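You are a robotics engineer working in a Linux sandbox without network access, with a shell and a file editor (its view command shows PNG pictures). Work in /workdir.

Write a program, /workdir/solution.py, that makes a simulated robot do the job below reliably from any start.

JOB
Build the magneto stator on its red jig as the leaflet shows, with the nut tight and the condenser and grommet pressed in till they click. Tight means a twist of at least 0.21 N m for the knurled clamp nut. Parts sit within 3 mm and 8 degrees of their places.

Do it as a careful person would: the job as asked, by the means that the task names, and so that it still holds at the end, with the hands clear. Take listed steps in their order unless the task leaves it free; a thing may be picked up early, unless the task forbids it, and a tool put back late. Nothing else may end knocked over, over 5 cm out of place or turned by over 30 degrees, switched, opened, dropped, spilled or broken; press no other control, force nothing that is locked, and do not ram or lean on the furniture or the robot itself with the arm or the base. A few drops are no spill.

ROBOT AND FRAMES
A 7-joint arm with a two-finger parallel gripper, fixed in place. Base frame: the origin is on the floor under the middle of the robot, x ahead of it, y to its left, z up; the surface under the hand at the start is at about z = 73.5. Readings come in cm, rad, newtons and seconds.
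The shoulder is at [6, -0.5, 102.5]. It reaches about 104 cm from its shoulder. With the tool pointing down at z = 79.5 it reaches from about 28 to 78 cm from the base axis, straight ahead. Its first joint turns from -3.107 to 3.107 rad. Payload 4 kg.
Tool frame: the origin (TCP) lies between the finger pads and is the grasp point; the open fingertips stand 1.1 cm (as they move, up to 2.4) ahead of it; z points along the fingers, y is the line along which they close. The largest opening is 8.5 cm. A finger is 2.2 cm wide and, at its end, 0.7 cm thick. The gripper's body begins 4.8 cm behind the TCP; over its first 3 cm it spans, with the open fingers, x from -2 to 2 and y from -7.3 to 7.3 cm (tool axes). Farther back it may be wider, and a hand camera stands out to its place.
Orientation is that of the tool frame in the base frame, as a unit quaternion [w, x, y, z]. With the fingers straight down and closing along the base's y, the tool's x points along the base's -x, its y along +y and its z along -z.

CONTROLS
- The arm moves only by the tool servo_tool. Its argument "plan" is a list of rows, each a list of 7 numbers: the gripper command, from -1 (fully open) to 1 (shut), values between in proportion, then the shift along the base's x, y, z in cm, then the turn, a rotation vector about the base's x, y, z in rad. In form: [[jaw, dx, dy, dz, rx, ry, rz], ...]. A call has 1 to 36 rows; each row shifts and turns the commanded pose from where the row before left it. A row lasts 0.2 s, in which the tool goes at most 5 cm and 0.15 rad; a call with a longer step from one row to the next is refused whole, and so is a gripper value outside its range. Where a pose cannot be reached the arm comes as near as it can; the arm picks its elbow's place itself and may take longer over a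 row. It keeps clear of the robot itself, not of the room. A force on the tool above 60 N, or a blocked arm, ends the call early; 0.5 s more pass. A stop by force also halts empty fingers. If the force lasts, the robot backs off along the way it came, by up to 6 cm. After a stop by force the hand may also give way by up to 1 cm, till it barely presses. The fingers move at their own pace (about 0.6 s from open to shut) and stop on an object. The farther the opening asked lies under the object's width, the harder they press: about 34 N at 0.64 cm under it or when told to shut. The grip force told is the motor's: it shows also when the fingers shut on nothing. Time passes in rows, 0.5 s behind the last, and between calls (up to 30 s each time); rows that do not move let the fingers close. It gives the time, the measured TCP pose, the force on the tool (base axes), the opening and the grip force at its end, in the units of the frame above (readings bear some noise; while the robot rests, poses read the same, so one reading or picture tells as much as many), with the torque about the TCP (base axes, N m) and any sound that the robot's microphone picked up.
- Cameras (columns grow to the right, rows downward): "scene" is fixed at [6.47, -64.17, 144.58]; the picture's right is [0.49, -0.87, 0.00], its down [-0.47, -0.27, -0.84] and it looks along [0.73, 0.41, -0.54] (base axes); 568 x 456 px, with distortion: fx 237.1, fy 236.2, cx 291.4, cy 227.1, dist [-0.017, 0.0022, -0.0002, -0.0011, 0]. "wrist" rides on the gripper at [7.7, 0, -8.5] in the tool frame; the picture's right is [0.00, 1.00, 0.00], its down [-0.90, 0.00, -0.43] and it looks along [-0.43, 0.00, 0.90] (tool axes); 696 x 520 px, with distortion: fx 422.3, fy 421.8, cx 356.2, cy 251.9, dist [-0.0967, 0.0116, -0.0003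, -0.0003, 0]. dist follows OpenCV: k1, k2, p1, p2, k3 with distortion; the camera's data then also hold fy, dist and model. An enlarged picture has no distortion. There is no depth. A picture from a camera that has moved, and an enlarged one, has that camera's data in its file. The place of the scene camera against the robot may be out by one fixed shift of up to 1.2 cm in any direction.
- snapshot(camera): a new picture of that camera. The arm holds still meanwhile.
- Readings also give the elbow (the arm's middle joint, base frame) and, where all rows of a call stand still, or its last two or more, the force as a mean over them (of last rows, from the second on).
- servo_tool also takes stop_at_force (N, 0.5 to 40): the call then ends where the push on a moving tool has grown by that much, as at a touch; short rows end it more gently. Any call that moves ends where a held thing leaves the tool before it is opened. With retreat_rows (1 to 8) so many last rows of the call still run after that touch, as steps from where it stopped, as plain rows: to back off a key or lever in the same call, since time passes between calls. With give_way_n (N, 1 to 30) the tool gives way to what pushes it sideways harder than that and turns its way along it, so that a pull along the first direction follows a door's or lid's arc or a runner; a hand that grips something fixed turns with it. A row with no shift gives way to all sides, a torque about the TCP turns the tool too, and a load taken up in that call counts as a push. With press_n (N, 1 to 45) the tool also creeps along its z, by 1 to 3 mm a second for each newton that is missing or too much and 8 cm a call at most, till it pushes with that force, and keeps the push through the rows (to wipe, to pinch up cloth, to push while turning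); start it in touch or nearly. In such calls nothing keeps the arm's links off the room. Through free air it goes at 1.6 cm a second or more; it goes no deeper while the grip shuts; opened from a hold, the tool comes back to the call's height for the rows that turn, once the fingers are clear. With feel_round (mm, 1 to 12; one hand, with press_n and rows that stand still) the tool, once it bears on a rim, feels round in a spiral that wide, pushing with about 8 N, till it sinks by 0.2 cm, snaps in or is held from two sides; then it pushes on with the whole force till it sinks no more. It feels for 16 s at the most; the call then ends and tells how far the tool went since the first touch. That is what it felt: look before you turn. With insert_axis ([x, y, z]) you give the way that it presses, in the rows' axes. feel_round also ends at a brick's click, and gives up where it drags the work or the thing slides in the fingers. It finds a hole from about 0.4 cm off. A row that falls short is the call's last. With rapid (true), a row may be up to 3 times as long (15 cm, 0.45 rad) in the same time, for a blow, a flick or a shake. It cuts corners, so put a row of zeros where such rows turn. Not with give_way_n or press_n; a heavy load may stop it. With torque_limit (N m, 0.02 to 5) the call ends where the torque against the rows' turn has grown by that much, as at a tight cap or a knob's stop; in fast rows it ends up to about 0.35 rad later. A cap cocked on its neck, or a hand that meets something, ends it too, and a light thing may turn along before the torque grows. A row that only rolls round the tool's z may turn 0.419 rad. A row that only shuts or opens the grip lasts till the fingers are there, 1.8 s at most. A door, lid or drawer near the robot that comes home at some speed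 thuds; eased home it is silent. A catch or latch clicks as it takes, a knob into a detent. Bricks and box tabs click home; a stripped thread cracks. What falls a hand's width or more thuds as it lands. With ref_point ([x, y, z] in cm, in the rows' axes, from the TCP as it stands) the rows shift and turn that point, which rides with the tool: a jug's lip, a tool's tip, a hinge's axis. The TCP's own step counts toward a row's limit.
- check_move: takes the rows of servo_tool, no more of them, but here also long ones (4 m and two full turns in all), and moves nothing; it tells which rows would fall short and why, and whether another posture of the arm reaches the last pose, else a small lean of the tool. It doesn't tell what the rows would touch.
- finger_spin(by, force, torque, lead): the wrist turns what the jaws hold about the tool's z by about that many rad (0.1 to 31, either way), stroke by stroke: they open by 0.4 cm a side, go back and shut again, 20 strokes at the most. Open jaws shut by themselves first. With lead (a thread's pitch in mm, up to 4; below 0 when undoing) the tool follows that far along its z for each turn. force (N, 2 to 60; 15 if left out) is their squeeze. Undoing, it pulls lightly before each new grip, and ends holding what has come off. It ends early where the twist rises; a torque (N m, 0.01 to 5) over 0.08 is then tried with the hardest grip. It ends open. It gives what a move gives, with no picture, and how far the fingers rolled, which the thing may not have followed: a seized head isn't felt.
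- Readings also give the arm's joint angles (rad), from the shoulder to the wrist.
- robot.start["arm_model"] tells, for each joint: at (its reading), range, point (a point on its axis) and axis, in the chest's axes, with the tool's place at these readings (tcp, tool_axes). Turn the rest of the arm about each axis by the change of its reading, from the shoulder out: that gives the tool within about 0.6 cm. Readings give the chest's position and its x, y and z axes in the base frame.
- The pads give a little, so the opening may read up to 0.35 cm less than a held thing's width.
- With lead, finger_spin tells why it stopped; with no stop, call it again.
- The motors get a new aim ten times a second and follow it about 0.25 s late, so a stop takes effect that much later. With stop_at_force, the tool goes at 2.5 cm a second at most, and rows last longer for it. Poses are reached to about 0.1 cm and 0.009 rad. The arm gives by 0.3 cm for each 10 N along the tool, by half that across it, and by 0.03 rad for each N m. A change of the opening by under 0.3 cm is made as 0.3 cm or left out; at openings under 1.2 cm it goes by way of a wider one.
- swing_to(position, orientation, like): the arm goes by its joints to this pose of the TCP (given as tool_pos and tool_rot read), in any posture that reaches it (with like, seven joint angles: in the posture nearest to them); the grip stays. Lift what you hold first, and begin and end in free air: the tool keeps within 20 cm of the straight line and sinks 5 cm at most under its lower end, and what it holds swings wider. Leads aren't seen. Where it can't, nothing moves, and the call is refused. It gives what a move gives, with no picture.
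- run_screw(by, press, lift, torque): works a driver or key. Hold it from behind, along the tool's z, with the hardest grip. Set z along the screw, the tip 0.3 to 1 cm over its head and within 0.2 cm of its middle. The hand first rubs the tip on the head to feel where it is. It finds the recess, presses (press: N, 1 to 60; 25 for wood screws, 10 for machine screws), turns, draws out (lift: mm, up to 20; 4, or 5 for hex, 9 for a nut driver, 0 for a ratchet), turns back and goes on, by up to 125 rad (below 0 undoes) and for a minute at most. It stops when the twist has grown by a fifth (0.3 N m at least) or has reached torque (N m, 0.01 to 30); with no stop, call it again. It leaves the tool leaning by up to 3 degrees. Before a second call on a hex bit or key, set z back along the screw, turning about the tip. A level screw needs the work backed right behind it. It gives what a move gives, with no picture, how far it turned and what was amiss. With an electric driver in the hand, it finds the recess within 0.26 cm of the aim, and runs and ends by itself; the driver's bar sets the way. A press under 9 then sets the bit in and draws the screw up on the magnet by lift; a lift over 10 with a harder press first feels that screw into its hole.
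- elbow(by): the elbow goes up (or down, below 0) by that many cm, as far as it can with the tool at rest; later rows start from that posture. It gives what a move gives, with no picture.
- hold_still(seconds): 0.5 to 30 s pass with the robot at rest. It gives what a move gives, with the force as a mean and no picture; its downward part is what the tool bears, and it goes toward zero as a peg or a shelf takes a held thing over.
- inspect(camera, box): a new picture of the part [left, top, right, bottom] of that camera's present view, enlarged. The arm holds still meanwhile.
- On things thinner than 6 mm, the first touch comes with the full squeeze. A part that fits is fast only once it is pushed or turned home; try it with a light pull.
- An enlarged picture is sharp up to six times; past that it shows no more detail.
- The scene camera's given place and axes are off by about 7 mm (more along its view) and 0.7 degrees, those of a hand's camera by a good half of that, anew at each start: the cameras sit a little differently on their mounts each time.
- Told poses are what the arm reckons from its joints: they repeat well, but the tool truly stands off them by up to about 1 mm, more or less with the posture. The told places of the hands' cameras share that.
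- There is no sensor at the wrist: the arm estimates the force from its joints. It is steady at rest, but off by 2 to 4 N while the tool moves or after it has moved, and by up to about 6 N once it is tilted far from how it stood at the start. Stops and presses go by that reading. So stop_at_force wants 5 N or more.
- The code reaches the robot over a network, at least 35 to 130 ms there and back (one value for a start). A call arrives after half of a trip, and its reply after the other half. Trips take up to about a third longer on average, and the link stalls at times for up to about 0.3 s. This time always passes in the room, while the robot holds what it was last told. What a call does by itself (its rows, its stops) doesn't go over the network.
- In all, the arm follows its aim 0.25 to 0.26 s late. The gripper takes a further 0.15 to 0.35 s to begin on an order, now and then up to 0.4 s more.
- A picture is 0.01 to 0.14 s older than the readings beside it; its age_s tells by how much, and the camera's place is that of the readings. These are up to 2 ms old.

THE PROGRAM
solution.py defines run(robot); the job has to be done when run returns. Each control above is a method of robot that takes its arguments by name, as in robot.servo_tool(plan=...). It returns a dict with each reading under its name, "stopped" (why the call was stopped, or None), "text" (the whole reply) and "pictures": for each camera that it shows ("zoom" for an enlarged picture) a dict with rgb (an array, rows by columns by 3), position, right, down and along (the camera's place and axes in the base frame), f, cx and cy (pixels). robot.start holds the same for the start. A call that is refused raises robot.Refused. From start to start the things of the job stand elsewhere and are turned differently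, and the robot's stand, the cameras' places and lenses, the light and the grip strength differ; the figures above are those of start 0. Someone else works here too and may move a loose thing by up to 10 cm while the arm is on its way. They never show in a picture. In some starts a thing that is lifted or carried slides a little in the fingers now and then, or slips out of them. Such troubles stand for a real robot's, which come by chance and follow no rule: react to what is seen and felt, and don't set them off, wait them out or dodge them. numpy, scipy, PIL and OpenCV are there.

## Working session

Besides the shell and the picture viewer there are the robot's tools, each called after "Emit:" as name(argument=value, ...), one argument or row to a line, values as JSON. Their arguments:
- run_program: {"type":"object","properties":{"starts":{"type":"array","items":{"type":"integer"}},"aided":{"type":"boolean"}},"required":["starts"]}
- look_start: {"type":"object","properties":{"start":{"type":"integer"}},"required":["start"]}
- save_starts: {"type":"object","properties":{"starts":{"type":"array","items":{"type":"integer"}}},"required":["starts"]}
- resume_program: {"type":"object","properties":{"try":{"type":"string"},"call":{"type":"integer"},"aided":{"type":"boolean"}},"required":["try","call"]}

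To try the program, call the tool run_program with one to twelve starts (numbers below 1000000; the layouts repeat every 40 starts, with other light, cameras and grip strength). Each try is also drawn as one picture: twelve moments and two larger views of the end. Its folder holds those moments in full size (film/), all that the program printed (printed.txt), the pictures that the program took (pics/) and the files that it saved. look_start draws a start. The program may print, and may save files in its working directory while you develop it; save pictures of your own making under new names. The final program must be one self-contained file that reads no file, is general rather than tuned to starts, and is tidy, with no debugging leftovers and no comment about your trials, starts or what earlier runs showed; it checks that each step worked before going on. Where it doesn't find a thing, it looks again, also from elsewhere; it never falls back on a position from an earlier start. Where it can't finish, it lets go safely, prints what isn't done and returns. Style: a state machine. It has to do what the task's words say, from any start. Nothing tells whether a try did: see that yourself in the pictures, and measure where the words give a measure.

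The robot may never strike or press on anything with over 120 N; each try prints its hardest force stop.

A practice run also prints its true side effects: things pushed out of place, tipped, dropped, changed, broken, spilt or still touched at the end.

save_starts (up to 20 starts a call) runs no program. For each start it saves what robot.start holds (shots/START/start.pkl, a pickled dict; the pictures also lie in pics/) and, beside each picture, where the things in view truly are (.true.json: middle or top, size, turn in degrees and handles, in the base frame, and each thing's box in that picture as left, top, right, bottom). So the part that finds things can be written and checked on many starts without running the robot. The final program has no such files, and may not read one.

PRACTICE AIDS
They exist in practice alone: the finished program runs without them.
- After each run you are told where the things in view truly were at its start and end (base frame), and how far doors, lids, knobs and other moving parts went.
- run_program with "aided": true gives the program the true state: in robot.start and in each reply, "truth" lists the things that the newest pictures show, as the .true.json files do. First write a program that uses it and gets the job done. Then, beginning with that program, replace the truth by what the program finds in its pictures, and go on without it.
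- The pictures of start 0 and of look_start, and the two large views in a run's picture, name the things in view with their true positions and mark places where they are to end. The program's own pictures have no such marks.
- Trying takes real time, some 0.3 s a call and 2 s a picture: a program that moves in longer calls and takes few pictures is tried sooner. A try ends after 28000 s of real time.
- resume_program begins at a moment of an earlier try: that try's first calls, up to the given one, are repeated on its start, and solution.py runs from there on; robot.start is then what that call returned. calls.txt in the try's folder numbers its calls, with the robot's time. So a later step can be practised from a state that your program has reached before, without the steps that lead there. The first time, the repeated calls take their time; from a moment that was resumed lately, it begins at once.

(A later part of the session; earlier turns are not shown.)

```bash
cd /workdir && cat src/30_arm.py src/40_see.py
```

```text
# ---------------------------------------------------------------- the arm

DOWN = rot_y(PI)
MOST_TILT = 1.06
UPPER_ARM, FOREARM, HAND_LENGTH = 42.08, 31.43, 30.95


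def upright(pos, yaw, lean=(0, 0, 0)):
    """A tool pose with the fingers down, turned by yaw and then leaned by a rotation vector."""
    return frame(pos, lean) @ rot_z(yaw) @ DOWN


def yaw_and_lean(T):
    lean = turn_between(-EZ, T[:3, 2])
    flat = turned(T, -lean)
    return np.arctan2(-flat[1, 0], -flat[0, 0]), lean


def tilt_of(T):
    return np.arccos(np.clip(-T[2, 2], -1, 1))


class Arm:
    """Moves the tool, and keeps the newest readings and the pose that the motors aim at."""

    def __init__(self, robot):
        self.robot, self.asked, self.clicked = robot, OPEN, False
        joints = np.array(robot.start['arm_model']['point']) + robot.start['chest position']
        self.shoulder = np.r_[joints[0, :2], joints[1, 2]]
        self.read(robot.start)

    def read(self, reply):
        w, x, y, z = reply['tool_rot']
        self.pose = self.aim = frame(reply['tool_pos'], Rotation.from_quat([x, y, z, w]).as_rotvec())
        self.width = float(reply['grip_width'])
        self.force = np.array(reply['contact_force'], float)
        self.joints = reply['joint angles']
        roll = self.joints[6] + PI
        self.roll = roll + wrap(self.posture(self.pose)[3] - roll)
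        self.stopped = reply['stopped']
        self.clicked |= any(word in reply.get('heard', '') for word in ('snap', 'click'))
        return not self.stopped

    def call(self, control, **arguments):
        return self.read(getattr(self.robot, control)(**arguments))

    def posture(self, T):
        """With the elbow up: the wrist's distance, its bend, its twist and its roll (0 to 2 pi)."""
        x, z = T[:3, 0], T[:3, 2]
        to = T[:3, 3] - HAND_LENGTH * z - self.shoulder
        far = math.hypot(*to)
        along = to / far
        side = np.array([-to[1], to[0], 0]) / math.hypot(*to[:2])
        foot = (UPPER_ARM ** 2 - FOREARM ** 2 + far ** 2) / (2 * far)
        fore = (far - foot) * along - math.sqrt(max(UPPER_ARM ** 2 - foot ** 2, 0)) * cross(along, side)
        hinge = cross(fore, z)
        size = math.hypot(*hinge) + 1e-9
        return (far, math.atan2(size, fore @ z), math.acos(side @ hinge / size),
                math.atan2(-x @ hinge, x @ cross(hinge, z)) % (2 * PI))

    def reaches(self, T):
        far, bend, twist, _ = self.posture(T)
        return 26 < far < 71.7 and 0.1 + 0.25 * twist < bend < 1.95 and twist < 1.8

    def passes(self, T):
        far, bend, twist, _ = self.posture(T)
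        return 25 < far < 72.7 and 0.05 + 0.15 * twist < bend < 2.0 and twist < 1.9

    def awkward(self, T):
        """Grows as the pose nears the end of the last joint's range, or a stretched arm or wrist."""
        far, bend, _, roll = self.posture(T)
        return 5 * max(abs(roll - PI) - 2.8, 0) + 0.3 * max(far - 68, 0) + 5 * max(0.6 - bend, 0)

    def roll_to(self, goal, roll):
        """The roll with which to arrive at the goal from this roll, and the effort of it."""
        end = self.posture(goal)[3]
        return min(((abs(e - roll) + 12 * max(abs(e - PI) - 2.95, 0), e)
                    for e in (end - 2 * PI, end, end + 2 * PI)))[::-1]

    def effort(self, goal):
        return self.roll_to(goal, self.roll)[1]

    def between(self, start, roll, goal):
        """The straight way to the goal that the last joint can follow, and the angle turned on it."""
        (yaw0, lean0), (yaw1, lean1) = yaw_and_lean(start), yaw_and_lean(goal)
        a, b = start[:3, 3], goal[:3, 3]
        bearings = [np.arctan2(*(p - self.shoulder)[1::-1]) for p in (a, b)]
        swing = self.roll_to(goal, roll)[0] - roll + bearings[1] - bearings[0]
        swing += wrap(yaw1 - yaw0 - swing)
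        return (lambda s: upright(a + (b - a) * s, yaw0 + swing * s, lean0 + (lean1 - lean0) * s),
                np.hypot(swing, 1.2 * norm(lean1 - lean0)))

    def path(self, goals, state=None, step=4.6):
        """Poses, a row apart, that lead through the goals."""
        (pose, roll), poses = state or (self.aim, self.roll), []
        for goal in goals:
            way, angle = self.between(pose, roll, goal)
            rows = max(gap(pose, goal)[0] / step, angle / 0.13)
            speeds = np.r_[0.5, np.ones(int(np.ceil(rows)) - 1), 0.5] if rows > 0.5 else np.ones(1)
            poses += [way(s) for s in np.cumsum(speeds) / speeds.sum()]
            pose, roll = goal, self.roll_to(goal, roll)[0]
        return poses

    def follow(self, poses, **options):
        """Runs through the poses; False if the move was stopped."""
        jaw = float(np.clip(1 - 2 * self.asked / OPEN, -1, 1))
        for k in range(0, len(poses), 36):
            some = poses[k:k + 36]
            rows = [[jaw, *np.r_[b[:3, 3] - a[:3, 3], turn_of(b @ inv(a))].round(5).tolist()]
                    for a, b in zip([self.aim, *some], some)]
            if not self.call('servo_tool', plan=rows, **options):
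                return False
            off = step_between(some[-1], self.pose)
            if norm(off[:3]) < 0.25 and norm(off[3:]) < 0.03 and 'press_n' not in options:
                self.aim = stepped(some[-1], off * 0.2 * (norm(self.force) < 5))
        return True

    def move(self, *goals, step=4.6, **options):
        return self.follow(self.path(goals, step=step), **options)

    def face_front(self):
        """Swings the arm round if its shoulder faces backward, where the first joint soon runs out."""
        bearing = np.arctan2(*(self.pose[:3, 3] - self.shoulder)[1::-1])
        if abs(self.joints[0] - bearing) > PI / 2:
            x, y, z, w = Rotation.from_matrix(self.pose[:3, :3]).as_quat()
            self.call('swing_to', position=self.pose[:3, 3].tolist(), orientation=[w, x, y, z],
                      like=[bearing, 0.4, 0, 1.4, 0, 1.3, self.posture(self.pose)[3] - PI])

    def creep(self, goal, force=6, step=0.12):
        """Moves slowly; returns whether something was met on the way."""
        return not self.move(goal, step=step, stop_at_force=force)

    def grip(self, width):
        """Opens or shuts the fingers to that width; 0 squeezes."""
        self.asked = width
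        self.follow([self.aim])

    def feel(self, way, force):
        """Feels round for the hole that the held part bears beside, and pushes it in."""
        self.follow([self.aim] * 2, press_n=force, feel_round=3, insert_axis=way.tolist())


# ---------------------------------------------------------------- pictures and edge fitting

def camera_pose(picture):
    axes = np.array([picture['right'], picture['down'], picture['along']], float).T
    return frame(picture['position'], Rotation.from_matrix(axes).as_rotvec())


def sample(image, uv):
    """The image's values at pixel places of shape (rows, columns, 2)."""
    uv = uv.astype(np.float32)
    return cv2.remap(image, uv[..., 0], uv[..., 1], cv2.INTER_LINEAR, borderMode=cv2.BORDER_REPLICATE)


class View:
    """A picture without distortion, with the camera's pose and the hand's as it was taken."""

    def __init__(self, picture, pose, tool=None, width=OPEN):
        self.rgb, self.f = picture['rgb'], picture['f']
        self.centre = np.array([picture['cx'], picture['cy']])
        self.size = np.array(self.rgb.shape[1::-1])
        self.pose, self.tool, self.width = pose, tool, width

    @cached_property
    def smooth(self):
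        return cv2.GaussianBlur(self.rgb.astype(np.float32), (0, 0), 1.0)

    @property
    def eye(self):
        return self.pose[:3, 3]

    def fingers(self):
        return [(FINGER, self.tool @ at) for at in finger_frames(self.width)]

    def pixels(self, pts):
        q = apply(inv(self.pose), pts)
        return q[..., :2] / np.maximum(q[..., 2:], 0.1) * self.f + self.centre

    def rays(self, uv):
        flat = (np.asarray(uv, float) - self.centre) / self.f
        return unit(np.concatenate([flat, np.ones_like(flat[..., :1])], -1)) @ self.pose[:3, :3].T

    def ground(self, uv, z):
        """Where the rays through these pixels meet the level z."""
        rays = self.rays(uv)
        return self.eye + rays * (z - self.eye[2]) / np.minimum(rays[..., 2:], -1e-3)

    def inside(self, uv, margin=3):
        return ((uv > margin) & (uv < self.size - 1 - margin)).all(-1)

    def scale(self, point):
        """Pixels for each cm at that point."""
        return self.f / max((point - self.eye) @ self.pose[:3, 2], 1.0)

    def clear(self, pts, others, margin=0.03):
        """Which points are in the picture and not behind one of the (model, pose) pairs."""
        free = self.inside(self.pixels(pts))
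        for model, pose in others:
            back = inv(pose)
            free[free] = ~model.hides(apply(back, self.eye), apply(back, pts[free]), margin)
        return free


class Edges:
    """The picture's edges within reach (pixels) of a model's, sought along their normals."""

    def __init__(self, view, model, pose, reach, others):
        idx = model.seen_edges(apply(inv(pose), view.eye))
        idx = idx[view.clear(apply(pose, model.pts[idx]), others)]
        self.idx, p = idx, model.pts[idx]
        A = inv(view.pose) @ pose
        q, run = apply(A, p), model.along[idx] @ A[:3, :3].T
        flat, zoom = q[:, :2] / q[:, 2:], view.f / q[:, 2:]
        tangent = (run[:, :2] - flat * run[:, 2:]) * zoom
        self.length = model.length[idx] * norm(tangent) / zoom[:, 0]
        self.weight = np.minimum(model.length[idx] * norm(tangent) / 8, 1)
        tangent = unit(tangent)
        normal = np.c_[-tangent[:, 1], tangent[:, 0]]
        pull = (np.c_[normal, -(normal * flat).sum(1)] * zoom) @ A[:3, :3]
        self.jacobian = np.c_[pull, np.cross(p, pull)]
        self.uv = flat * view.f + view.centre
        self.offset, self.strength = self.search(view.smooth, self.uv, normal, tangent, reach)

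    @staticmethod
    def search(image, uv, normal, tangent, reach):
        """Places and strengths (0 to 1) of the steps in each profile."""
        if not len(uv):
            return np.zeros((0, 1)), np.zeros((0, 1))
        steps = np.arange(-int(reach) - 2, int(reach) + 3.0)
        line = uv[:, None] + normal[:, None] * steps[:, None]
        profile = sum(sample(image, line + tangent[:, None] * s) for s in (-1.5, 0, 1.5)) / 3
        change = (profile[:, 2:] - profile[:, :-2]) / 2
        slope, contrast = norm(change), norm(change / (profile[:, 1:-1] + 20))[:, 1:-1]
        before, here, after = slope[:, :-2], slope[:, 1:-1], slope[:, 2:]
        bulge = np.maximum(2 * here - before - after, 1e-9)
        sharp = np.maximum(contrast - 0.015, 0) * ((here > before) & (here >= after))
        return steps[2:-2] + np.clip((after - before) / (2 * bulge), -0.5, 0.5), sharp / (sharp + 0.05)

    def match(self, step, spread):
        miss = self.offset - (self.jacobian @ step)[:, None]
        score = self.strength * np.exp(-0.5 * (miss / spread) ** 2)
        best = np.arange(len(score)), score.argmax(1)
        return self.offset[best], score[best]

    def votes(self, steps, spread):
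        """How well the edges match after each of many steps."""
        some = slice(None, None, len(self.uv) // 200 + 1)
        count = self.strength.shape[1]
        near = np.exp(-0.5 * (np.subtract.outer(np.arange(count), np.arange(count)) / spread) ** 2)
        table = (self.strength[some, :, None] * near).astype(np.float32).max(1, initial=0)
        table = np.pad(table, ((0, 0), (1, 1))) * self.weight[some, None] * some.step
        at = np.clip(self.jacobian[some] @ steps.T + count // 2 + 1.5, 0, count + 1).astype(int)
        return np.take_along_axis(table, at, 1).sum(0)

    def terms(self, step, spread):
        """Normal equations for the model's shift and turn, in its own axes."""
        offset, score = self.match(step, spread)
        weighted = self.jacobian.T * (self.weight * score / max(spread, 1) ** 2)
        return weighted @ self.jacobian, weighted @ offset


def carried(T):
    """Maps a small shift and turn in T's outer axes to the same in its own axes."""
    back = inv(T)
    R = back[:3, :3]
    return np.block([[R, np.cross(back[:3, 3], R.T).T], [np.zeros((3, 3)), R]])


def trust(pose, about, shifts, turns):
    """How firmly a pose is held, given its spread along and round the axes of the frame about."""
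    to = carried(inv(pose) @ about)
    spread = np.r_[np.broadcast_to(shifts, 3), np.broadcast_to(turns, 3)]
    return to.T @ np.diag(spread ** -2.0) @ to


def best_step(sights, held, home, wide):
    """The step that draws the edges onto the pictures', against the pull (held, home) of the guess.

    A sight is (edges, reach in pixels, map from the step to its model's own step). A wide
    search first lets a cloud of trial steps close in on the best match.
    """
    step = np.zeros(len(held))
    if wide:
        rng, root = np.random.default_rng(0), np.linalg.cholesky(inv(held))
        best = step[None]
        for size, blur in ((1.0, 0.12), (0.4, 0.08), (0.15, 0.05), (0.06, 0.03)):
            steps = best[rng.integers(len(best), size=700)]
            steps = np.vstack([best, steps + size * rng.standard_normal(steps.shape) @ root.T])
            votes = sum(e.votes(steps @ chain.T, max(reach * blur, 1.2)) for e, reach, chain in sights)
            best = steps[np.argsort(-votes + 0.5 * ((steps @ held) * steps).sum(1))[:int(4 + 30 * size)]]
        step = best[0]
    for part in (0.08, 0.05) if wide else (0.5, 0.35, 0.25, 0.17):
        matrix, vector = held, home
        for edges, reach, chain in sights:
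            a, b = edges.terms(chain @ step, max(reach * part, 1.2))
            matrix, vector = matrix + chain.T @ a @ chain, vector + chain.T @ b
        step = np.linalg.solve(matrix, vector)
    return step


class Fit:
    """A model's pose, drawn onto the edges in some views from a guess that is off by up to reach."""

    def __init__(self, views, model, pose, reach, others=(), held=None):
        guess, middle = pose, pose @ frame(model.middle)
        held = trust(pose, middle, reach / 2, reach / 2 / model.radius) if held is None else held
        scales = [v.scale(middle[:3, 3]) for v in views]
        while True:
            pixels = reach * max(scales)
            sights = [(Edges(v, model, pose, max(reach * s, 3), [*v.fingers(), *others]),
                       max(reach * s, 3), np.eye(6)) for v, s in zip(views, scales)]
            wide = pixels > 8 and pose is guess
            step = best_step(sights, held, held @ step_between(pose, guess), wide)
            pose, reach = stepped(pose, step), reach / (4 if wide else 2.5)
            if pixels <= 4:
                break
        self.pose, self.edges = pose, [sight[0] for sight in sights]
        self.scores = [e.match(step, 1.5)[1] for e in self.edges]
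        length, score = np.concatenate([e.length for e in self.edges]), np.concatenate(self.scores)
        self.seen = length.sum()
        self.support = (length * (score > 0.15)).sum() / max(self.seen, 1e-6)


class Eyes:
    """The hand's camera: takes enlarged pictures and knows where it truly sits on the hand."""

    def __init__(self, arm):
        self.arm, self.lens = arm, arm.robot.start['pictures']['wrist']
        self.mount = CAMERA
        self.bias = camera_pose(self.lens)[:3, 3] - (arm.pose @ CAMERA)[:3, 3]

    def snap(self, point=None, radius=0.0):
        """A view that takes in the radius round the point, or all that the camera sees."""
        size = np.array(self.lens['rgb'].shape[1::-1], float)
        middle, half = size / 2, size / 2
        if point is not None:
            q = apply(inv(self.arm.pose @ self.mount), point)
            flat = q[:2] / q[2]
            middle = flat * (1 + self.lens['dist'][0] * (flat @ flat)) * self.lens['f']
            half = half * np.clip(radius / q[2] * self.lens['f'] / half[1], 1 / 6, 1)
            middle = np.clip(middle + (self.lens['cx'], self.lens['cy']), half, size - half)
        box = [int(round(v)) for v in (*(middle - half), *(middle + half))]
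        picture = self.arm.robot.inspect(camera='wrist', box=box)['pictures']['zoom']
        tool = moved(camera_pose(picture), -self.bias) @ inv(CAMERA)
        return View(picture, tool @ self.mount, tool, self.arm.width)

    def viewpoint(self, point, yaw, distance, slant, side=0.0):
        """The tool pose that sees the point from that distance, slant from above and off to one side."""
        eye = point + distance * apply(rot_z(yaw), unit(np.array([-np.sin(slant), side, np.cos(slant)])))
        tool = upright((0, 0, 0), yaw) @ rot_y(-max(slant - 0.55, 0))
        return moved(tool, eye - (tool @ self.mount)[:3, 3])

    def calibrate(self, views, finger_views, jig):
        """Finds the camera's mount from views of the jig and the fingers; returns the jig's pose."""
        held = np.diag(np.r_[[0.4] * 3, [0.008] * 3, [2] * 3, 0.002, 0.002, 0.2] ** -2.0)
        matrix, vector = held.copy(), np.zeros(12)
        for view in views:
            alone = Fit([view], JIG, jig, 1.5, held=trust(jig, jig, 0.6, (0.012, 0.012, 0.04)))
            chain = np.c_[-carried(inv(view.pose) @ jig), np.eye(6)]
            weighted = chain.T @ trust(jig, jig, 0.06, 0.005) * alone.support ** 4
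            matrix, vector = matrix + weighted @ chain, vector + weighted @ step_between(jig, alone.pose)
        step = np.linalg.solve(matrix, vector)
        jig = self.remount(step, jig, views + finger_views)

        def sights(things, reach):
            return [(Edges(v, model, pose, max(reach * v.scale(pose[:3, 3]), 3), others),
                     max(reach * v.scale(pose[:3, 3]), 3),
                     np.c_[-carried(inv(v.pose) @ pose), np.eye(6) * (model is JIG)])
                    for v, model, pose, others in things]

        fingers = [(v, *finger, ()) for v in finger_views for finger in v.fingers()]
        loose = matrix / 9
        jig = self.remount(best_step(sights(fingers, 0.45), loose, np.zeros(12), True), jig,
                           views + finger_views)
        for reach in (0.15, 0.08, 0.04, 0.03):
            home = held @ np.r_[step_between(self.mount, CAMERA), 0, 0, 0, -jig[2, 1], jig[2, 0], 0]
            both = sights([(v, JIG, jig, v.fingers()) for v in views], 2 * reach)
            both += sights(fingers, min(reach, 0.05))
            jig = self.remount(best_step(both, held, home, False), jig, views + finger_views)
        return jig

    def remount(self, step, jig, views):
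        self.mount = stepped(self.mount, step[:6])
        for view in views:
            view.pose = view.tool @ self.mount
        return stepped(jig, step[6:])
```

```bash
cd /workdir && cat src/50_find.py
```

```text
# ---------------------------------------------------------------- finding loose parts

# A colour is (warmth, tint, light): log ratios red to blue, green to both, and brightness, each
# counted from the board's. Each stuff has a line through the colours it takes on in light and
# shade, and a spread round that line.
COLOURS = {
    'board': ([(0, 0, 0.25), (0, 0, -0.1), (-0.02, 0, -0.45), (0, 0, -0.9)], (0.045, 0.016, 0.15)),
    'table': ([(-0.76, -0.04, 0.05), (-0.74, -0.04, -0.35), (-0.68, -0.03, -0.9)], (0.055, 0.02, 0.15)),
    'beech': ([(0.1, -0.07, 0.05), (0.2, -0.07, -0.4), (0.35, -0.06, -1.0)], (0.1, 0.03, 0.2)),
    'alu': ([(-0.46, -0.05, 0.65), (-0.46, -0.05, 0.25), (-0.35, -0.04, 0)], (0.05, 0.02, 0.15)),
    'iron': ([(-0.5, -0.06, 0.2), (-0.5, -0.06, -0.3), (-0.3, -0.04, -0.9)], (0.07, 0.02, 0.2)),
    'steel': ([(-0.45, -0.05, 0.8), (-0.45, -0.05, 0.2), (-0.38, -0.04, -0.6)], (0.12, 0.025, 0.2)),
    'white': ([(-0.42, -0.04, 0.7), (-0.38, -0.04, 0.4), (-0.32, -0.03, -0.1)], (0.09, 0.025, 0.15)),
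    'black': ([(-0.45, -0.05, -0.5), (-0.42, -0.05, -1.0), (-0.35, -0.05, -1.7)], (0.16, 0.035, 0.2)),
    'red': ([(0.25, -0.3, 0), (0.45, -0.35, -0.5), (0.5, -0.35, -1.1)], (0.2, 0.08, 0.25)),
    'copper': ([(0.1, -0.11, 0.2), (0.6, -0.15, -0.4), (0.6, -0.14, -1.2)], (0.3, 0.04, 0.25)),
    'blue': ([(-1.35, -0.1, 0.1), (-1.45, -0.11, -0.3), (-1.2, -0.11, -1.1)], (0.15, 0.04, 0.2)),
    'green': ([(-0.62, 0.45, 0.1), (-0.66, 0.57, -0.3), (-0.5, 0.45, -1.1)], (0.1, 0.1, 0.2)),
    'yellow': ([(0.7, 0.32, 0.25), (0.9, 0.38, -0.1), (1.15, 0.45, -0.9)], (0.2, 0.08, 0.2)),
    'brass': ([(-0.2, 0.1, 0.7), (0.45, 0.2, 0.3), (0.55, 0.2, -0.3), (0.7, 0.25, -1.0)], (0.25, 0.07, 0.25))}
STUFFS = list(COLOURS)
SHADES = [np.arange(-2.0, 1.9, 0.035), np.arange(-0.6, 0.9, 0.022), np.arange(-2.2, 1.1, 0.12)]


def colour_table():
    """Log odds of each stuff, against any odd colour, for each shade."""
    table = []
    for line, spread in COLOURS.values():
        knots = np.linspace(0, len(line) - 1, 10)
        bells = [np.exp(-0.5 * ((axis - np.interp(knots, range(len(line)), values)[:, None]) / s) ** 2) / s
                 for axis, values, s in zip(SHADES, np.transpose(line), spread)]
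        table.append(np.log1p(np.einsum('ka,kb,kc->abc', *bells).ravel() / 4).astype(np.float16))
    return np.array(table)


ODDS = colour_table()
PART_ODDS = ODDS[STUFFS.index('alu'):].max(0)


class Evidence:
    """A view's colours, at half size, weighed against the things known to be in it."""

    def __init__(self, view, board_colour):
        self.view = view
        rgb = cv2.GaussianBlur(view.rgb.astype(np.float32), (0, 0), 1.2)[::2, ::2]
        r, g, b = np.moveaxis(np.log(rgb + 8) - np.log(board_colour + 8), 2, 0)
        colour = np.stack([r - b, g - (r + b) / 2, (r + g + b) / 3], -1)
        colour[rgb.min(2) > 245] = COLOURS['white'][0][0]
        at = [np.round((c - axis[0]) / (axis[1] - axis[0])).astype(int)
              for c, axis in zip(np.moveaxis(colour, 2, 0), SHADES)]
        self.shade = np.ravel_multi_index(at, [len(axis) for axis in SHADES], mode='clip').astype(np.int32)
        self.known = np.maximum(self.odds('board'), self.odds('table'))
        self.open = np.pad(np.ones(np.subtract(self.shade.shape, 2), bool), 1)
        self.dismissed = np.zeros_like(self.open)

    def odds(self, stuff):
        return ODDS[STUFFS.index(stuff)][self.shade].astype(np.float32)

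    def outline(self, pts, grow):
        """The pixels covered by the hull of these points, grown by that many cm."""
        mask = np.zeros(self.shade.shape, np.uint8)
        hull = cv2.convexHull(np.clip(self.view.pixels(pts) * 4, -1e5, 1e5).astype(np.int32))
        cv2.fillConvexPoly(mask, hull, 1, shift=3)
        cv2.polylines(mask, [hull], True, 1, int(np.clip(grow * self.view.scale(pts.mean(0)), 1, 40)), shift=3)
        return mask > 0

    def explain(self, model, pose):
        """Notes that this thing accounts for its pixels."""
        for loft in model.lofts:
            verts = apply(pose, loft.verts.reshape(-1, 3))
            if model is CLUTTER:
                verts[:, 2] = verts[:, 2].min()
            mask = self.outline(verts, 0.2)
            if loft.stuff not in STUFFS or model is FINGER:
                self.open &= ~mask
            elif mask.any():
                odds = self.odds(loft.stuff)
                if model is not FIXTURES:
                    odds = np.maximum(odds, np.maximum(PART_ODDS[self.shade] - 0.3, 2))
                self.known[mask] = np.maximum(self.known, odds)[mask]

    def dismiss(self, blob):
        self.dismissed[(blob[:, 1] // 2).astype(int), (blob[:, 0] // 2).astype(int)] = True

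    def gain(self, stuffs, uv):
        """How much better than the known things the numbered stuffs account for those pixels."""
        rows, columns = self.shade.shape
        at = np.clip(uv[..., 1] / 2 + 0.5, 0, rows - 1).astype(np.int32) * columns
        at += np.clip(uv[..., 0] / 2 + 0.5, 0, columns - 1).astype(np.int32)
        odds = ODDS.ravel()[stuffs * ODDS.shape[1] + self.shade.ravel()[at]] - self.known.ravel()[at]
        return np.clip(odds, -3, 4) * self.open.ravel()[at]

    def blobs(self):
        """The pixels of each patch that the known things don't account for."""
        odd = self.known < np.maximum(PART_ODDS[self.shade] - 0.5, 1.2)
        odd = (odd & self.open & ~self.dismissed).astype(np.uint8)
        size = int(0.13 * self.view.scale(self.view.ground(self.view.size / 2, self.view.eye[2] - 28))) + 1
        odd = cv2.morphologyEx(odd, cv2.MORPH_OPEN, np.ones((size, size)))
        count, label = cv2.connectedComponents(cv2.morphologyEx(odd, cv2.MORPH_CLOSE, np.ones((size, size))))
        return [np.argwhere(label == k)[:, ::-1] * 2.0 for k in range(1, count)]


class Relief:
    """The height of the topmost surface at each place round the jig, in cells of 1 mm."""

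    def __init__(self, jig, solids):
        self.corner = jig[:2, 3] - 60
        self.table = jig[2, 3] + TABLE_Z
        self.maps = {0: np.full((1200, 1200), self.table, np.float32)}
        for model, pose in solids:
            for loft in model.lofts:
                self.add(loft, pose)
                if model is FIXTURES and loft is model.lofts[0]:
                    for hole in (jig @ RACK_HOLES)[:, :3, 3]:
                        cv2.circle(self.maps[0], tuple(map(int, self.cell(hole))), 4, hole[2], -1)

    def cell(self, pts):
        return np.clip((pts[..., :2] - self.corner) * 10 + 0.5, 0, 1199).astype(np.int32)

    def add(self, loft, pose):
        verts = apply(pose, loft.verts.reshape(-1, 3))
        low, high = self.cell(verts).min(0), self.cell(verts).max(0) + 1
        patch = self.maps[0][low[1]:high[1], low[0]:high[0]]
        mask = np.zeros(patch.shape, np.uint8)
        hull = cv2.convexHull((((verts[:, :2] - self.corner) * 10 - low) * 8).astype(np.int32))
        cv2.fillConvexPoly(mask, hull, 1, shift=3)
        x, y = (self.corner[k] + np.arange(low[k], high[k]) / 10 for k in (0, 1))
        top = np.full(patch.shape, verts[:, 2].max())
        for normal in loft.normals @ pose[:3, :3].T:
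            if 0.2 < normal[2] < 0.99999:
                plane = (verts @ normal).max() - normal[0] * x - normal[1] * y[:, None]
                top = np.minimum(top, plane / normal[2])
        np.maximum(patch, top * mask, out=patch)

    def at(self, pts, grow=0.0):
        """The greatest height within grow of each point."""
        if grow not in self.maps:
            size = (2 * round(grow * 10) + 1,) * 2
            shape = cv2.getStructuringElement(cv2.MORPH_ELLIPSE if grow < 1 else cv2.MORPH_RECT, size)
            self.maps[grow] = cv2.dilate(self.maps[0], shape)
        cell = self.cell(pts)
        return self.maps[grow][cell[..., 1], cell[..., 0]]

    def room(self, pts, grow=0.0):
        """How high each set of points keeps above everything."""
        return (pts[..., 2] - self.at(pts, grow)).min(-1)

    def level_round(self, point, radius):
        ring = np.mgrid[-1:1:25j, -1:1:25j].reshape(2, -1).T
        return np.ptp(self.at(point[:2] + ring[norm(ring) <= 1] * radius)) < 0.1


class Finder:
    """Tells which part shows in a patch of some views, and how it lies."""

    def __init__(self, evidence, relief, others):
        self.evidence, self.relief, self.others = evidence, relief, others
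        self.views = [e.view for e in evidence]
        self.rng = np.random.default_rng(0)

    def colour_scores(self, model, turns, spots):
        """Sets the model down with each turn at each spot; returns its middles and their scores."""
        pts, normals, areas, lofts = model.skin
        stuffs = np.array([STUFFS.index(loft.stuff) for loft in model.lofts])[lofts]
        back = turns.transpose(0, 2, 1).astype(np.float32)
        world = (pts - model.middle).astype(np.float32) @ back
        world[..., :2] += spots[:, None]
        middles = np.c_[spots, (self.relief.at(world) - world[..., 2]).max(1)]
        world[..., 2] += middles[:, 2:]
        scores = 0
        for evidence in self.evidence:
            toward = np.einsum('kij,kj->ki', back, unit(evidence.view.eye - middles))
            shown = np.maximum(toward @ normals.T, 0) * areas
            scores = scores + (evidence.gain(stuffs, evidence.view.pixels(world)) * shown).sum(1)
        return middles, scores

    def swarm(self, model, spots, down=None):
        """The pose that suits the colours best: lying with that axis down, or in any way."""
        count = 300 if down is not None else 900
        turns = Rotation.from_rotvec(self.rng.uniform(-PI, PI, (count, 1)) * EZ)
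        if down is None:
            turns = Rotation.from_quat(self.rng.standard_normal((count, 4)))
            if model.radius > 4:
                turns = Rotation.from_rotvec(turns.as_rotvec() * (0.1, 0.1, 1.2))
        else:
            turns = turns * Rotation.from_rotvec(turn_between(down, -EZ))
        spots = spots[self.rng.integers(len(spots), size=count)]
        free = EZ if down is not None else np.array([1, 1, 1]) * min(1, 2 / model.radius)
        for size in (1, 0.7, 0.45, 0.3, 0.18, 0.1, 0):
            middles, scores = self.colour_scores(model, turns.as_matrix(), spots)
            best = np.argsort(-scores)[:int(3 + count * size / 12)]
            pick = np.r_[best, best[self.rng.integers(len(best), size=count // 2)]]
            noise = self.rng.standard_normal((len(pick), 5)) * size
            noise[:len(best)] = 0
            turns = Rotation.from_rotvec(noise[:, :3] * free * 0.4) * turns[pick]
            spots = spots[pick] + noise[:, 3:] * (0.2 + 0.12 * model.radius)
        return frame(middles[best[0]], turns[0].as_rotvec()) @ frame(-model.middle), scores[best[0]]

    def colour_score(self, model, pose):
        """The area, in the mean of the views, times the log odds that the model gains there."""
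        stuffs = np.array([STUFFS.index(loft.stuff) for loft in model.lofts])
        middle, back, total = apply(pose, model.middle), inv(pose), 0
        grid = np.mgrid[-1:1:48j, -1:1:48j].reshape(2, -1).T * model.radius * 1.15
        for evidence in self.evidence:
            view = evidence.view
            uv = view.pixels(middle) + grid * view.scale(middle)
            depth, lofts = model.cast(apply(back, view.eye), view.rays(uv) @ back[:3, :3].T)
            met = np.isfinite(depth)
            total += evidence.gain(stuffs[lofts[met]], uv[met]).sum()
        return total * (model.radius * 2.3 / 47) ** 2 / len(self.evidence)

    def turn_plate(self, pose):
        """The plate's pose, turned so that its coloured dots lie on the pictures'."""
        turns = [pose @ rot_z(a) for a in np.arange(0, 2 * PI, 0.03)]
        votes = 0
        for dot in PLATE.model.lofts[-2:]:
            pts = np.array([apply(T, (dot.verts[0, ::4] + dot.middle) / 2) for T in turns])
            for e in self.evidence:
                votes += np.maximum(e.gain(STUFFS.index(dot.stuff), e.view.pixels(pts)), 0).sum(1)
        return turns[np.convolve(np.tile(votes, 3), np.hanning(7), 'same')[len(turns):-len(turns)].argmax()]

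    def polish(self, kind, pose):
        """The part drawn onto the edges, with its score and the share of its edges that show."""
        model = kind.model
        fit = Fit(self.views, model, pose, 0.35 * max(1, model.radius / 3), self.others)
        if kind is PLATE:
            fit = Fit(self.views, model, self.turn_plate(fit.pose), 0.4, self.others)
        part = Part(kind, fit.pose)
        floating = abs(self.relief.room(apply(fit.pose, model.skin[0])))
        askew = norm(turn_between(-fit.pose[2, :3], kind.rest_near(-fit.pose[2, :3])[0]))
        level = self.relief.level_round(part.middle, model.radius)
        part.support = fit.support
        part.score = self.colour_score(model, fit.pose) + fit.seen * (fit.support - 0.45) / len(self.views)
        part.score -= min(askew / 0.15, 1) * (2 if level else 0.7) + np.clip(5 * floating - 1, 0, 2)
        return part

    def other_ways(self, part):
        """The poses in which the part could lie on its spot, those whose edges show best."""
        model, options = part.kind.model, []
        slides = np.c_[np.mgrid[-0.3:0.31:0.1, -0.3:0.31:0.1, -0.1:0.11:0.1].reshape(3, -1).T, np.zeros((147, 3))]
        for down in [axis for axis, _ in part.kind.rests] + [LEANING] * part.kind.is_round:
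            for spin in SPINS[:1 if part.kind.is_round and abs(down[2]) == 1 else None]:
                pose = frame(part.middle) @ spin @ frame(turn=turn_between(down, -EZ)) @ frame(-model.middle)
                pose = moved(pose, -EZ * self.relief.room(apply(pose, model.skin[0])))
                steps = slides @ carried(frame(turn=turn_of(pose))).T
                sights = [(Edges(v, model, pose, 0.45 * v.scale(part.middle), ()), v) for v in self.views]
                votes = sum(e.votes(steps, 0.06 * v.scale(part.middle) + 0.5) / (e.weight.sum() + 1) for e, v in sights)
                options.append((votes.max(), stepped(pose, steps[votes.argmax()])))
        return [pose for _, pose in sorted(options, key=lambda option: -option[0])[:4]]

    def lay_flat(self, part):
        """Sets a part that lies nearly flat squarely on its surface, if its edges bear that out."""
        model = part.kind.model
        down = part.pose[:3, :3] @ part.kind.rest_near(-part.pose[2, :3])[0]
        if norm(turn_between(down, -EZ)) < 0.14 / max(1, model.radius / 2):
            pose = turned(part.pose, turn_between(down, -EZ), part.middle)
            low = apply(pose, model.corners)
            low = low[low[:, 2] < low[:, 2].min() + 0.02]
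            drop = np.percentile(low[:, 2] - self.relief.at(low), 20)
            pose = moved(pose, -EZ * drop * (abs(drop) < 0.5))
            held = trust(pose, frame(part.middle), (0.15, 0.15, 0.005), (0.001, 0.001, 0.05))
            fit = Fit(self.views, model, pose, 0.25, self.others, held)
            if fit.support > part.support - 0.25:
                part.pose = fit.pose

    def suspects(self, evidence, blob, area):
        """The kinds whose colours and size would suit a good part of the patch."""
        odds = ODDS[:, evidence.shade[(blob[:, 1] // 2).astype(int), (blob[:, 0] // 2).astype(int)]]
        likely = (odds > 1.5) & (odds > odds.max(0) - 2.5)
        shares = [likely[STUFFS.index(kind.body.stuff)].mean() for kind in KINDS]
        return [kind for kind, share in zip(KINDS, shares)
                if share > 0.06 and share * area > (0.3 if kind.is_wide else 0.08) * kind.model.radius ** 2]

    def identify(self, evidence, blob):
        """The part that shows in this patch of one of the views, with the kinds it might also be."""
        view = evidence.view
        uv = blob[self.rng.integers(len(blob), size=200)]
        uv += (blob.mean(0) - uv) * self.rng.random((200, 1))
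        under = self.relief.at(view.ground(uv, self.relief.table + 1.5))
        spots = view.ground(uv, under[:, None] + self.rng.uniform(0.3, 1.4, (200, 1)))
        area = len(blob) * (2 / view.scale(spots.mean(0))) ** 2
        free = [None] * (1 if self.relief.level_round(spots.mean(0), 2.5) else 2)
        guesses = [(kind, *self.swarm(kind.model, spots[:, :2], down))
                   for kind in self.suspects(evidence, blob, area)
                   for down in [axis for axis, _ in kind.rests] + free]
        guesses.sort(key=lambda guess: -guess[2])
        parts = [self.polish(kind, pose) for kind, pose, score in guesses[:7] if score > 0.5 * guesses[0][2]]
        if not parts:
            return None
        best = max(parts, key=lambda part: part.score)
        if best.kind in (NUT, PEG, TERMINAL, PICKUP, GROMMET, CONDENSER):
            for turn in HALF_TURNS[:1 if best.kind.is_round else 2]:
                parts.append(self.polish(best.kind, best.pose @ turned(np.eye(4), turn, best.kind.body.middle)))
        best = max(parts, key=lambda part: part.score)
        if not best.kind.is_wide and best.support < 0.8 and best.score > best.kind.model.radius ** 2:
            parts += [self.polish(best.kind, pose) for pose in self.other_ways(best)]
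            parts += [self.polish(part.kind, part.pose) for part in sorted(parts, key=lambda part: -part.score)[:3]]
        best = max(parts, key=lambda part: part.score)
        best.rivals, best.views = {guess[0] for guess in guesses}, len(self.views)
        return best


class Bench:
    """What is known of the bench: the fixed things, the seats and the loose parts."""

    def __init__(self, jig, views):
        self.jig = Part(Kind('jig', JIG, [], []), jig)
        self.seats, self.loose, self.lumps = leaflet_steps(self.jig), [], []
        self.leaflet = jig @ shift(19, -1, TABLE_Z)
        rack = Part(Kind('rack', FIXTURES, [], []), jig)
        self.rack = [Seat(PEG, rack, at, 1.25, 0.7, tilt=MOST_TILT) for at in RACK_HOLES]
        pts = apply(jig, [(x, y, BOARD_Z) for x in range(-10, 14) for y in range(-10, 11)
                          if max(abs(x), abs(y)) > 7])
        self.colour = np.median(np.vstack([
            sample(v.rgb, v.pixels(pts)[None])[0][v.clear(pts, [self.jig.solid, *v.fingers()], 0.3)]
            for v in views]), 0)

    def find_leaflet(self, views):
        held = trust(self.leaflet, self.leaflet, (1, 1.5, 0.01), (0.001, 0.001, 0.03))
        fits = [Fit(views, LEAFLET, self.leaflet @ shift(0, y), 2.0, held=held) for y in (-5, -2.5, 0, 2.5, 5)]
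        self.leaflet = max(fits, key=lambda fit: fit.support).pose

    def stopovers(self, kind):
        """The free holes of the rack, in which a peg can be stood up to be gripped anew."""
        return [hole for hole in self.rack if hole.kind is kind
                and all(norm(part.middle - hole.middle) > 1.5 for part in self.loose)]

    def standing(self, but=None):
        """The (model, pose) pairs of the board and all that is built on it."""
        parts = [self.jig] + [seat for seat in self.seats if seat.filled]
        return [(BOARD, self.jig.pose), (FIXTURES, self.jig.pose)] + [p.solid for p in parts if p is not but]

    def relief(self, but=None):
        """The heights of everything that the hand has to keep clear of."""
        loose = [part.solid for part in self.loose + self.lumps if part is not but]
        relief = Relief(self.jig.pose, self.standing() + loose +
                        [(CLUTTER, self.jig.pose), (LEAFLET_STAND, self.leaflet)])
        if but and but.kind.is_wide:
            for loft in but.kind.model.lofts:
                if loft is not but.kind.body:
                    relief.add(loft, but.pose)
        return relief

    def study(self, views, point, radius, afresh=True):
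        """Finds the loose parts that lie within the radius round the point; returns them."""
        def near(places):
            x, y, _ = np.moveaxis(apply(inv(self.leaflet), places), -1, 0)
            return (norm((places - point)[..., :2]) < radius) & ((x < 1) | (abs(y) > 23))

        if afresh:
            self.loose = [part for part in self.loose if not near(part.middle)]
        self.lumps = [lump for lump in self.lumps if not near(lump.middle)]
        known = self.standing()[1:] + [part.solid for part in self.loose]
        evidence = [Evidence(view, self.colour) for view in views]
        for e in evidence:
            for solid in known + [(LEAFLET, self.leaflet), (CLUTTER, self.jig.pose)] + e.view.fingers():
                e.explain(*solid)
        finder, found = Finder(evidence, Relief(self.jig.pose, self.standing()), known), []
        for e in evidence:
            for _ in range(20):
                blobs = [(blob, e.view.ground(blob, self.jig.pose[2, 3] + BOARD_Z + 0.5)) for blob in e.blobs()]
                blobs = [blob for blob, at in blobs if near(at).mean() > 0.25
                         and len(blob) * (2 / e.view.scale(at.mean(0))) ** 2 > 0.45]
                if not blobs:
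                    break
                blob = max(blobs, key=len)
                part = finder.identify(e, blob)
                if part and part.support > 0.5 and part.score > 2 * part.kind.model.radius ** 2:
                    finder.lay_flat(part)
                    self.loose = [p for p in self.loose if not part.takes_in(p.middle)] + [part]
                    found.append(part)
                    finder.others = finder.others + [part.solid]
                    for other in evidence:
                        other.explain(*part.solid)
                else:
                    e.dismiss(blob)
                    if part and part.score > 3:
                        self.lumps.append(part)
        return found

    def seated(self, views, seat):
        """The part as it shows in its seat or on the way into it, or None."""
        model, others = seat.kind.model, self.standing(seat)[2:]
        along = abs(seat.own_way)
        best = None
        for short in np.arange(0, seat.run, 0.5):
            pose = moved(seat.pose, -seat.way * short)
            held = trust(pose, pose @ frame(model.middle), 0.05 + 0.2 * along, (0.025, 0.025, 0.03))
            fit = Fit(views, model, pose, 0.4, others, held)
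            best = fit if best is None or fit.support > best.support + 0.05 else best
            if best.support > 0.8:
                break
        part = Part(seat.kind, best.pose)
        aside, askew = part.miss(moved(seat.pose, -seat.way * seat.short(part)))
        return part if best.support > 0.55 and aside < 0.25 and askew < 0.12 else None
```

```bash
cd /workdir && cat src/60_plan.py
```

```text
# ---------------------------------------------------------------- planning grips and ways

NOTHING = np.zeros((0, 3))
DETOUR = 6


class Grip:
    """The tool's pose in the frame of the part that it holds, with the opening.

    Only a grip that is square to the part's faces will do for building it in.
    """

    def __init__(self, kind, at, width, square=True):
        self.kind, self.at, self.width, self.square = kind, at, width, square

    def part(self, tool):
        return Part(self.kind, tool @ inv(self.at))


def grips_round(pinch, angle):
    """Tool poses, in a part's frame, that hold two faces from this angle; and how poorly each does."""
    at, width, a, b = pinch
    faces = apply(rot_y(-angle), np.mgrid[-a:a:5j, 0:1, -b:b:9j].reshape(3, -1).T)
    aside, deep = np.meshgrid([0, 0.3, -0.3, 0.6, -0.6, 0.85, -0.85], np.arange(-0.3, 1.45, 0.1))
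    aside, deep = aside.reshape(-1, 1), deep.reshape(-1, 1)
    cover = (np.clip((1.1 - abs(faces[:, 0] - aside)) / 0.15, 0, 1) *
             np.clip((deep - faces[:, 2]) / 0.1, 0, 1)).mean(1)
    costs = 3 * (1 - cover) ** 2 + 0.2 * abs(aside[:, 0]) + 0.8 * aside[:, 0] ** 4 + 0.3 * abs(deep[:, 0] - faces[:, 2].max() - 0.2)
    good = np.flatnonzero(cover > 0.22)
    return np.array([at @ rot_y(angle) @ shift(aside[k, 0], 0, deep[k, 0] - tip(width)) for k in good]), costs[good]


class Planner:
    """Chooses grips, places and ways that keep the hand clear of all that is known."""

    def __init__(self, arm, bench, target=None):
        self.arm, self.bench, self.relief = arm, bench, bench.relief(target)

    def stand_costs(self, tools, width, play, caution=1.0):
        """What it costs to have the hand at each of some poses that lie close together."""
        first = tools[0]
        if not (self.arm.reaches(first) and self.arm.reaches(moved(first, 6 * EZ))):
            return np.full(len(tools), np.inf)
        body = HAND_BODY @ first[:3, :3].T
        body = body[body[:, 2] + first[2, 3] < self.relief.at(body + first[:3, 3], 2.5) + 3]
        pts = finger_points(round(width, 1), play) @ first[:3, :3].T + tools[:, None, :3, 3]
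        free = self.relief.room(pts, 0.1) > 0.1
        if len(body):
            free &= self.relief.room(body + tools[:, None, :3, 3], 0.9) > 0.6
        cramped = sum(self.relief.room(pts, grow) < high for grow, high in ((0.1, 0.18), (0.2, 0.1), (0.4, 0.1)))
        return np.where(free, 0.35 * caution * cramped, np.inf)

    def handiest(self, tools):
        """Of some poses for the empty hand, the one that is the easiest to take."""
        return min(tools, key=lambda T: min(self.stand_costs(T[None], self.arm.asked, 0)[0], 9) +
                   20 * (not self.arm.reaches(T)) + 0.2 * self.arm.effort(T) + 0.3 * self.arm.awkward(T))

    def seat_poses(self, seat, grip):
        """The poses in which a part that is held so may go into its seat."""
        turns = [spin @ same for spin in (SPINS if seat.kind.is_round else SPINS[:1]) for same in seat.kind.same]
        return [pose for pose in (seat.pose @ T for T in turns) if tilt_of(pose @ grip) < seat.tilt]

    def seat_costs(self, seat, pose, grips, width, play=0.3, leeway=0.0):
        pose = moved(pose, EZ * leeway)
        tools = moved(pose, -seat.way * seat.spare) @ grips
        costs = self.stand_costs(tools, width, play, 0.4) + 0.8 * tilt_of(tools[0]) / max(seat.tilt, 0.2)
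        if seat.kind is NUT:
            costs += np.where(norm((tools[:, :3, 3] - seat.middle)[:, :2]) > 0.15, np.inf, 0)
        if seat.kind in COILS:
            costs += 0 if abs(tools[0, :3, 1] @ seat.way) < 0.3 else np.inf
            costs += self.stand_costs(moved(pose, -seat.way * seat.run) @ grips, width, 0, 0.2)
        return costs + 0.3 * self.arm.awkward(tools[0])

    def rests(self, kind, grips, width):
        """For each way of setting the part down from these grips: its turn, the flips left, drops and costs."""
        tool = grips[0, :3, :3]
        for axis, flips in kind.ways_to_lie(tool[:, 2]):
            if abs(axis @ tool[:, 1]) < 0.5 and axis @ tool[:, 2] > np.cos(MOST_TILT):
                floor = (kind.model.corners @ axis).max() - grips[:, :3, 3] @ axis
                drops = np.maximum((finger_points(round(width, 1), 0.45) @ (axis @ tool)).max() + 0.15 - floor, 0)
                fits = drops < (0.9 if flips else {PEG: 0.01, GROMMET: 0.45, CONDENSER: 0.2}.get(kind, 0.9))
                fits &= kind is not PEG or flips > 0 or axis @ tool[:, 2] > 0.95
                fits &= (HAND_BODY @ (axis @ tool)).max() + 0.7 < floor + drops
                costs = DETOUR * (flips + 1) + 2.5 * drops + 2 * (1 - axis @ tool[:, 2])
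                yield frame(turn=turn_between(axis, -EZ)), flips, drops, np.where(fits, costs, np.inf)

    def use_costs(self, seat, kind, grips, width):
        """What each grip costs once the part is up: in its seat, or else at a stop on the way there."""
        costs = [np.full(len(grips), np.inf)] + [rest[3] for rest in self.rests(kind, grips, width)]
        if seat:
            costs += [self.seat_costs(seat, pose, grips, width) for pose in self.seat_poses(seat, grips[0])]
        for hole in self.bench.stopovers(kind)[::2] if tilt_of(grips[0]) > 0.2 else ():
            costs += [self.seat_costs(hole, pose, grips, width) + DETOUR for pose in self.seat_poses(hole, grips[0])[::2]]
        return np.min(costs, 0)

    def pick(self, part, seat, shunned=(), least=np.inf):
        """The best grip on the part, if one costs under least, and the play to give the fingers."""
        kind, options, tables = part.kind, [], {}
        level = np.arctan2(part.pose[2, 1], part.pose[2, 0])
        for n, (at, width, _, _) in enumerate(kind.pinches):
            for spin in SPINS if kind.is_round or kind.is_wide else SPINS[::12]:
                spin = rot_z(level * kind.is_round) @ spin
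                spin = spin if kind.is_round or kind.is_wide else at @ spin @ inv(at)
                slope = abs((part.pose @ spin @ at)[2, 1])
                for angle in np.arange(72 if slope < 0.5 else 0):
                    tool = part.pose @ spin @ at @ rot_y(angle * PI / 36)
                    if tilt_of(tool) < MOST_TILT and self.arm.reaches(moved(tool, -2 * tool[:3, 2])):
                        cost = slope + 0.5 * tilt_of(tool) + 0.08 * self.arm.effort(tool)
                        cost += 2 * sum(gap(tool, T)[1] < 0.4 for T in shunned if gap(tool, T)[0] < 4)
                        options.append((cost + 0.3 * self.arm.awkward(tool), n, angle, spin))
        best = None
        for cost, n, angle, spin in sorted(options, key=lambda option: option[0]):
            if cost > least:
                break
            width, key = kind.pinches[n][1], (n, angle, kind.is_round or spin.tobytes())
            if (n, angle) not in tables:
                tables[n, angle] = grips_round(kind.pinches[n], angle * PI / 36)
            grips, costs = tables[n, angle]
            if key not in tables:
                tables[key] = self.use_costs(seat, kind, spin @ grips, width)
            costs = cost + costs + tables[key]
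            grips, costs = spin @ grips[costs < least], costs[costs < least]
            for play, extra in ((0.55, 0), (0.25, 0.7)) if len(grips) else ():
                total = costs + extra + self.stand_costs(part.pose @ grips, width, play)
                if total.min() < least:
                    best, least = (Grip(kind, grips[total.argmin()], width), play), total.min()
        return best

    def clutch(self, part, shunned=()):
        """Any hold that has room and is good enough to move the part, square to its faces or not."""
        pts, options = apply(part.pose, part.kind.model.corners), []
        slides = np.array([shift(x, 0, z) for x in (0, 0.3, -0.3, 0.6, -0.6) for z in (0.3, 0.15, 0)])
        for yaw, lean, heel in product(np.arange(36) * PI / 18, np.arange(-5, 6) * 0.15, (0, 0.22, -0.22)):
            T = upright(part.middle, yaw) @ rot_x(heel) @ rot_y(lean)
            own = apply(inv(T), pts)
            a, b = (own[side > side.max() - 0.1] for side in (own[:, 1], -own[:, 1]))
            width, deep = np.ptp(own[:, 1]), max(a[:, 2].min(), b[:, 2].min(), -0.4) + 0.1
            skew = norm(np.maximum(np.maximum(a.min(0) - b.max(0), b.min(0) - a.max(0)), 0)[::2]) / width
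            if skew < 0.45:
                middle = (a.mean(0) + b.mean(0)) / 2
                tools = T @ shift(middle[0], middle[1], deep - tip(width)) @ slides
                costs = self.stand_costs(tools, width, 0.2) + np.repeat([0, 0.2, 0.2, 0.6, 0.6], 3)
                costs += np.tile([0, 0.3, 0.8], 5) + 4 * skew + tilt_of(T) + 2 * abs(heel)
                tool = tools[costs.argmin()]
                again = sum(gap(tool, U)[1] < 0.3 and gap(tool, U)[0] < 4 for U in shunned)
                options.append((costs.min() + 2 * again + 0.08 * self.arm.effort(tool), tool, width))
        cost, tool, width = min(options, key=lambda option: option[0])
        return (Grip(part.kind, inv(part.pose) @ tool, width, False), 0.2) if cost < np.inf else None

    def entry(self, seats, grip):
        """The seat that the held part can best go into as it is held, and its pose in there."""
        options = [(self.seat_costs(seat, pose, grip.at[None], grip.width)[0] +
                    0.08 * self.arm.effort(pose @ grip.at), seat, pose)
                   for seat in seats if seat.kind is grip.kind and grip.square for pose in self.seat_poses(seat, grip.at)]
        options = [option for option in options if option[0] < np.inf]
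        return min(options, key=lambda option: option[0])[1:] if options else None

    def free_spots(self, radius):
        """Level places with that much room round them, well apart, each with its cost."""
        spots = apply(self.bench.jig.pose, np.mgrid[-24:13:2, -28:29:2, 0:1].reshape(3, -1).T)
        spots[:, 2] = self.relief.at(spots)
        costs = 0.02 * norm(spots - self.arm.pose[:3, 3])
        costs += 0.08 * abs(norm((spots - self.arm.shoulder)[:, :2]) - 54)
        costs += sum(self.relief.at(spots, grow) > spots[:, 2] + 0.1 for grow in (4, 7))
        chosen = []
        for k in np.argsort(costs):
            if (len(chosen) < 16 and spots[k, 2] < self.relief.table + 1.1 and self.relief.level_round(spots[k], radius)
                    and all(norm(spots[k] - spot) > 5 for _, spot in chosen)):
                chosen.append((costs[k], spots[k]))
        return chosen

    def rest_pose(self, grip, seat):
        """A pose in which to let the held part go, such that it can be taken on from there, and its drop."""
        kind, options = grip.kind, []
        spots = self.free_spots(kind.model.radius + 2)
        for turn, flips, (drop,), (cost,) in self.rests(kind, grip.at[None], grip.width):
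            lying = turn @ frame(-kind.model.middle)
            lying = moved(lying, -EZ * apply(lying, kind.model.corners)[:, 2].min())
            for (extra, spot), spin in product(spots, SPINS[::2]):
                pose, outward = moved(spin @ lying, spot), unit((spot - self.arm.shoulder)[:2])
                T = moved(pose, EZ * drop) @ grip.at
                extra += self.stand_costs(T[None], grip.width, 0.45)[0] + abs(pose[:2, 2] @ outward)
                if extra < np.inf:
                    extra += 0.1 * self.arm.effort(T) + 0.3 * self.arm.awkward(T)
                    options.append((min(cost, 30 + drop) + extra, flips, pose, drop))
        tried = []
        for _, flips, pose, drop in sorted(options, key=lambda option: option[0]):
            if len(tried) < 30 and all(gap(pose, T)[0] > 7 or gap(pose, T)[1] > 0.6 for T, _ in tried):
                tried.append((pose, drop))
                if not seat or self.pick(Part(kind, pose), seat, least=DETOUR * (flips + 1) - 0.3):
                    return pose, drop
        return tried[0] if tried else None

    def clear(self, poses, load, width):
        """Whether hand and load keep well clear all along these poses."""
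        pts = np.vstack([HAND_BODY, finger_points(round(width, 1), 0.3)[::3], load])
        return all(self.relief.room(at, 2.5) > 0.9 and at[:, 2].min() > self.relief.table + 4.4
                   for at in (apply(T, pts) for T in poses))

    def route(self, goal, load=NOTHING):
        """Poses that lead up, across and down to the goal, clear of everything; or None."""
        start, roll = self.arm.aim, self.arm.roll
        middle = (start[:3, 3] + goal[:3, 3]) / 2
        inward = unit((self.arm.shoulder - middle) * (1, 1, 0))
        width = max(self.arm.width, self.arm.asked)
        for back in (None, 4, 12):
            low, high = sorted([start[2, 3], goal[2, 3]])
            for z in [*(high + np.array([0, 2, 4, 6.5, 10, 14, 19])), *np.arange(low, high, 1.5)[::-1]]:
                stops = [moved(T, EZ * max(z - T[2, 3], 0)) for T in (start, goal)]
                if back:
                    yaw = yaw_and_lean(self.arm.between(start, roll, goal)[0](0.5))[0]
                    stops.insert(1, upright(np.r_[(middle + back * inward)[:2], z], yaw))
                across = self.arm.path(stops[1:], (stops[0], roll))
                if all(self.arm.passes(T) for T in across) and self.clear([stops[0], *across], load, width):
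                    return self.arm.path([T for T, U in zip([*stops, goal], [start, *stops]) if max(gap(T, U)) > 0.005])
        return None

    def outlooks(self, eyes, point, distance):
        """Tool poses from which the point shows, the handiest first."""
        bearing = np.arctan2(*(point - self.arm.shoulder)[1::-1])
        options = []
        for yaw in bearing + 0.3 + np.arange(12) * PI / 6:
            for slant in (0.3, 0.55, 0.8, 1.0):
                for side in (-0.25, 0, 0.25):
                    T = eyes.viewpoint(point, yaw, distance, slant, side)
                    cost = 0.03 * gap(T, self.arm.pose)[0] + 2 * abs(slant - 0.52) + 0.5 * abs(side)
                    if self.arm.reaches(T):
                        options.append((cost + 0.35 * self.arm.effort(T) + 0.3 * self.arm.awkward(T), T))
        ranked = []
        for cost, T in options:
            way = unit((T @ eyes.mount)[:3, 3] - point)
            hidden = self.relief.room(point + way * np.arange(2.2, 15, 0.3)[:, None], 0.4) < 0.3
            if self.clear([T], NOTHING, OPEN):
                ranked.append((cost + 3 * hidden, T, way))
        return ranked
```

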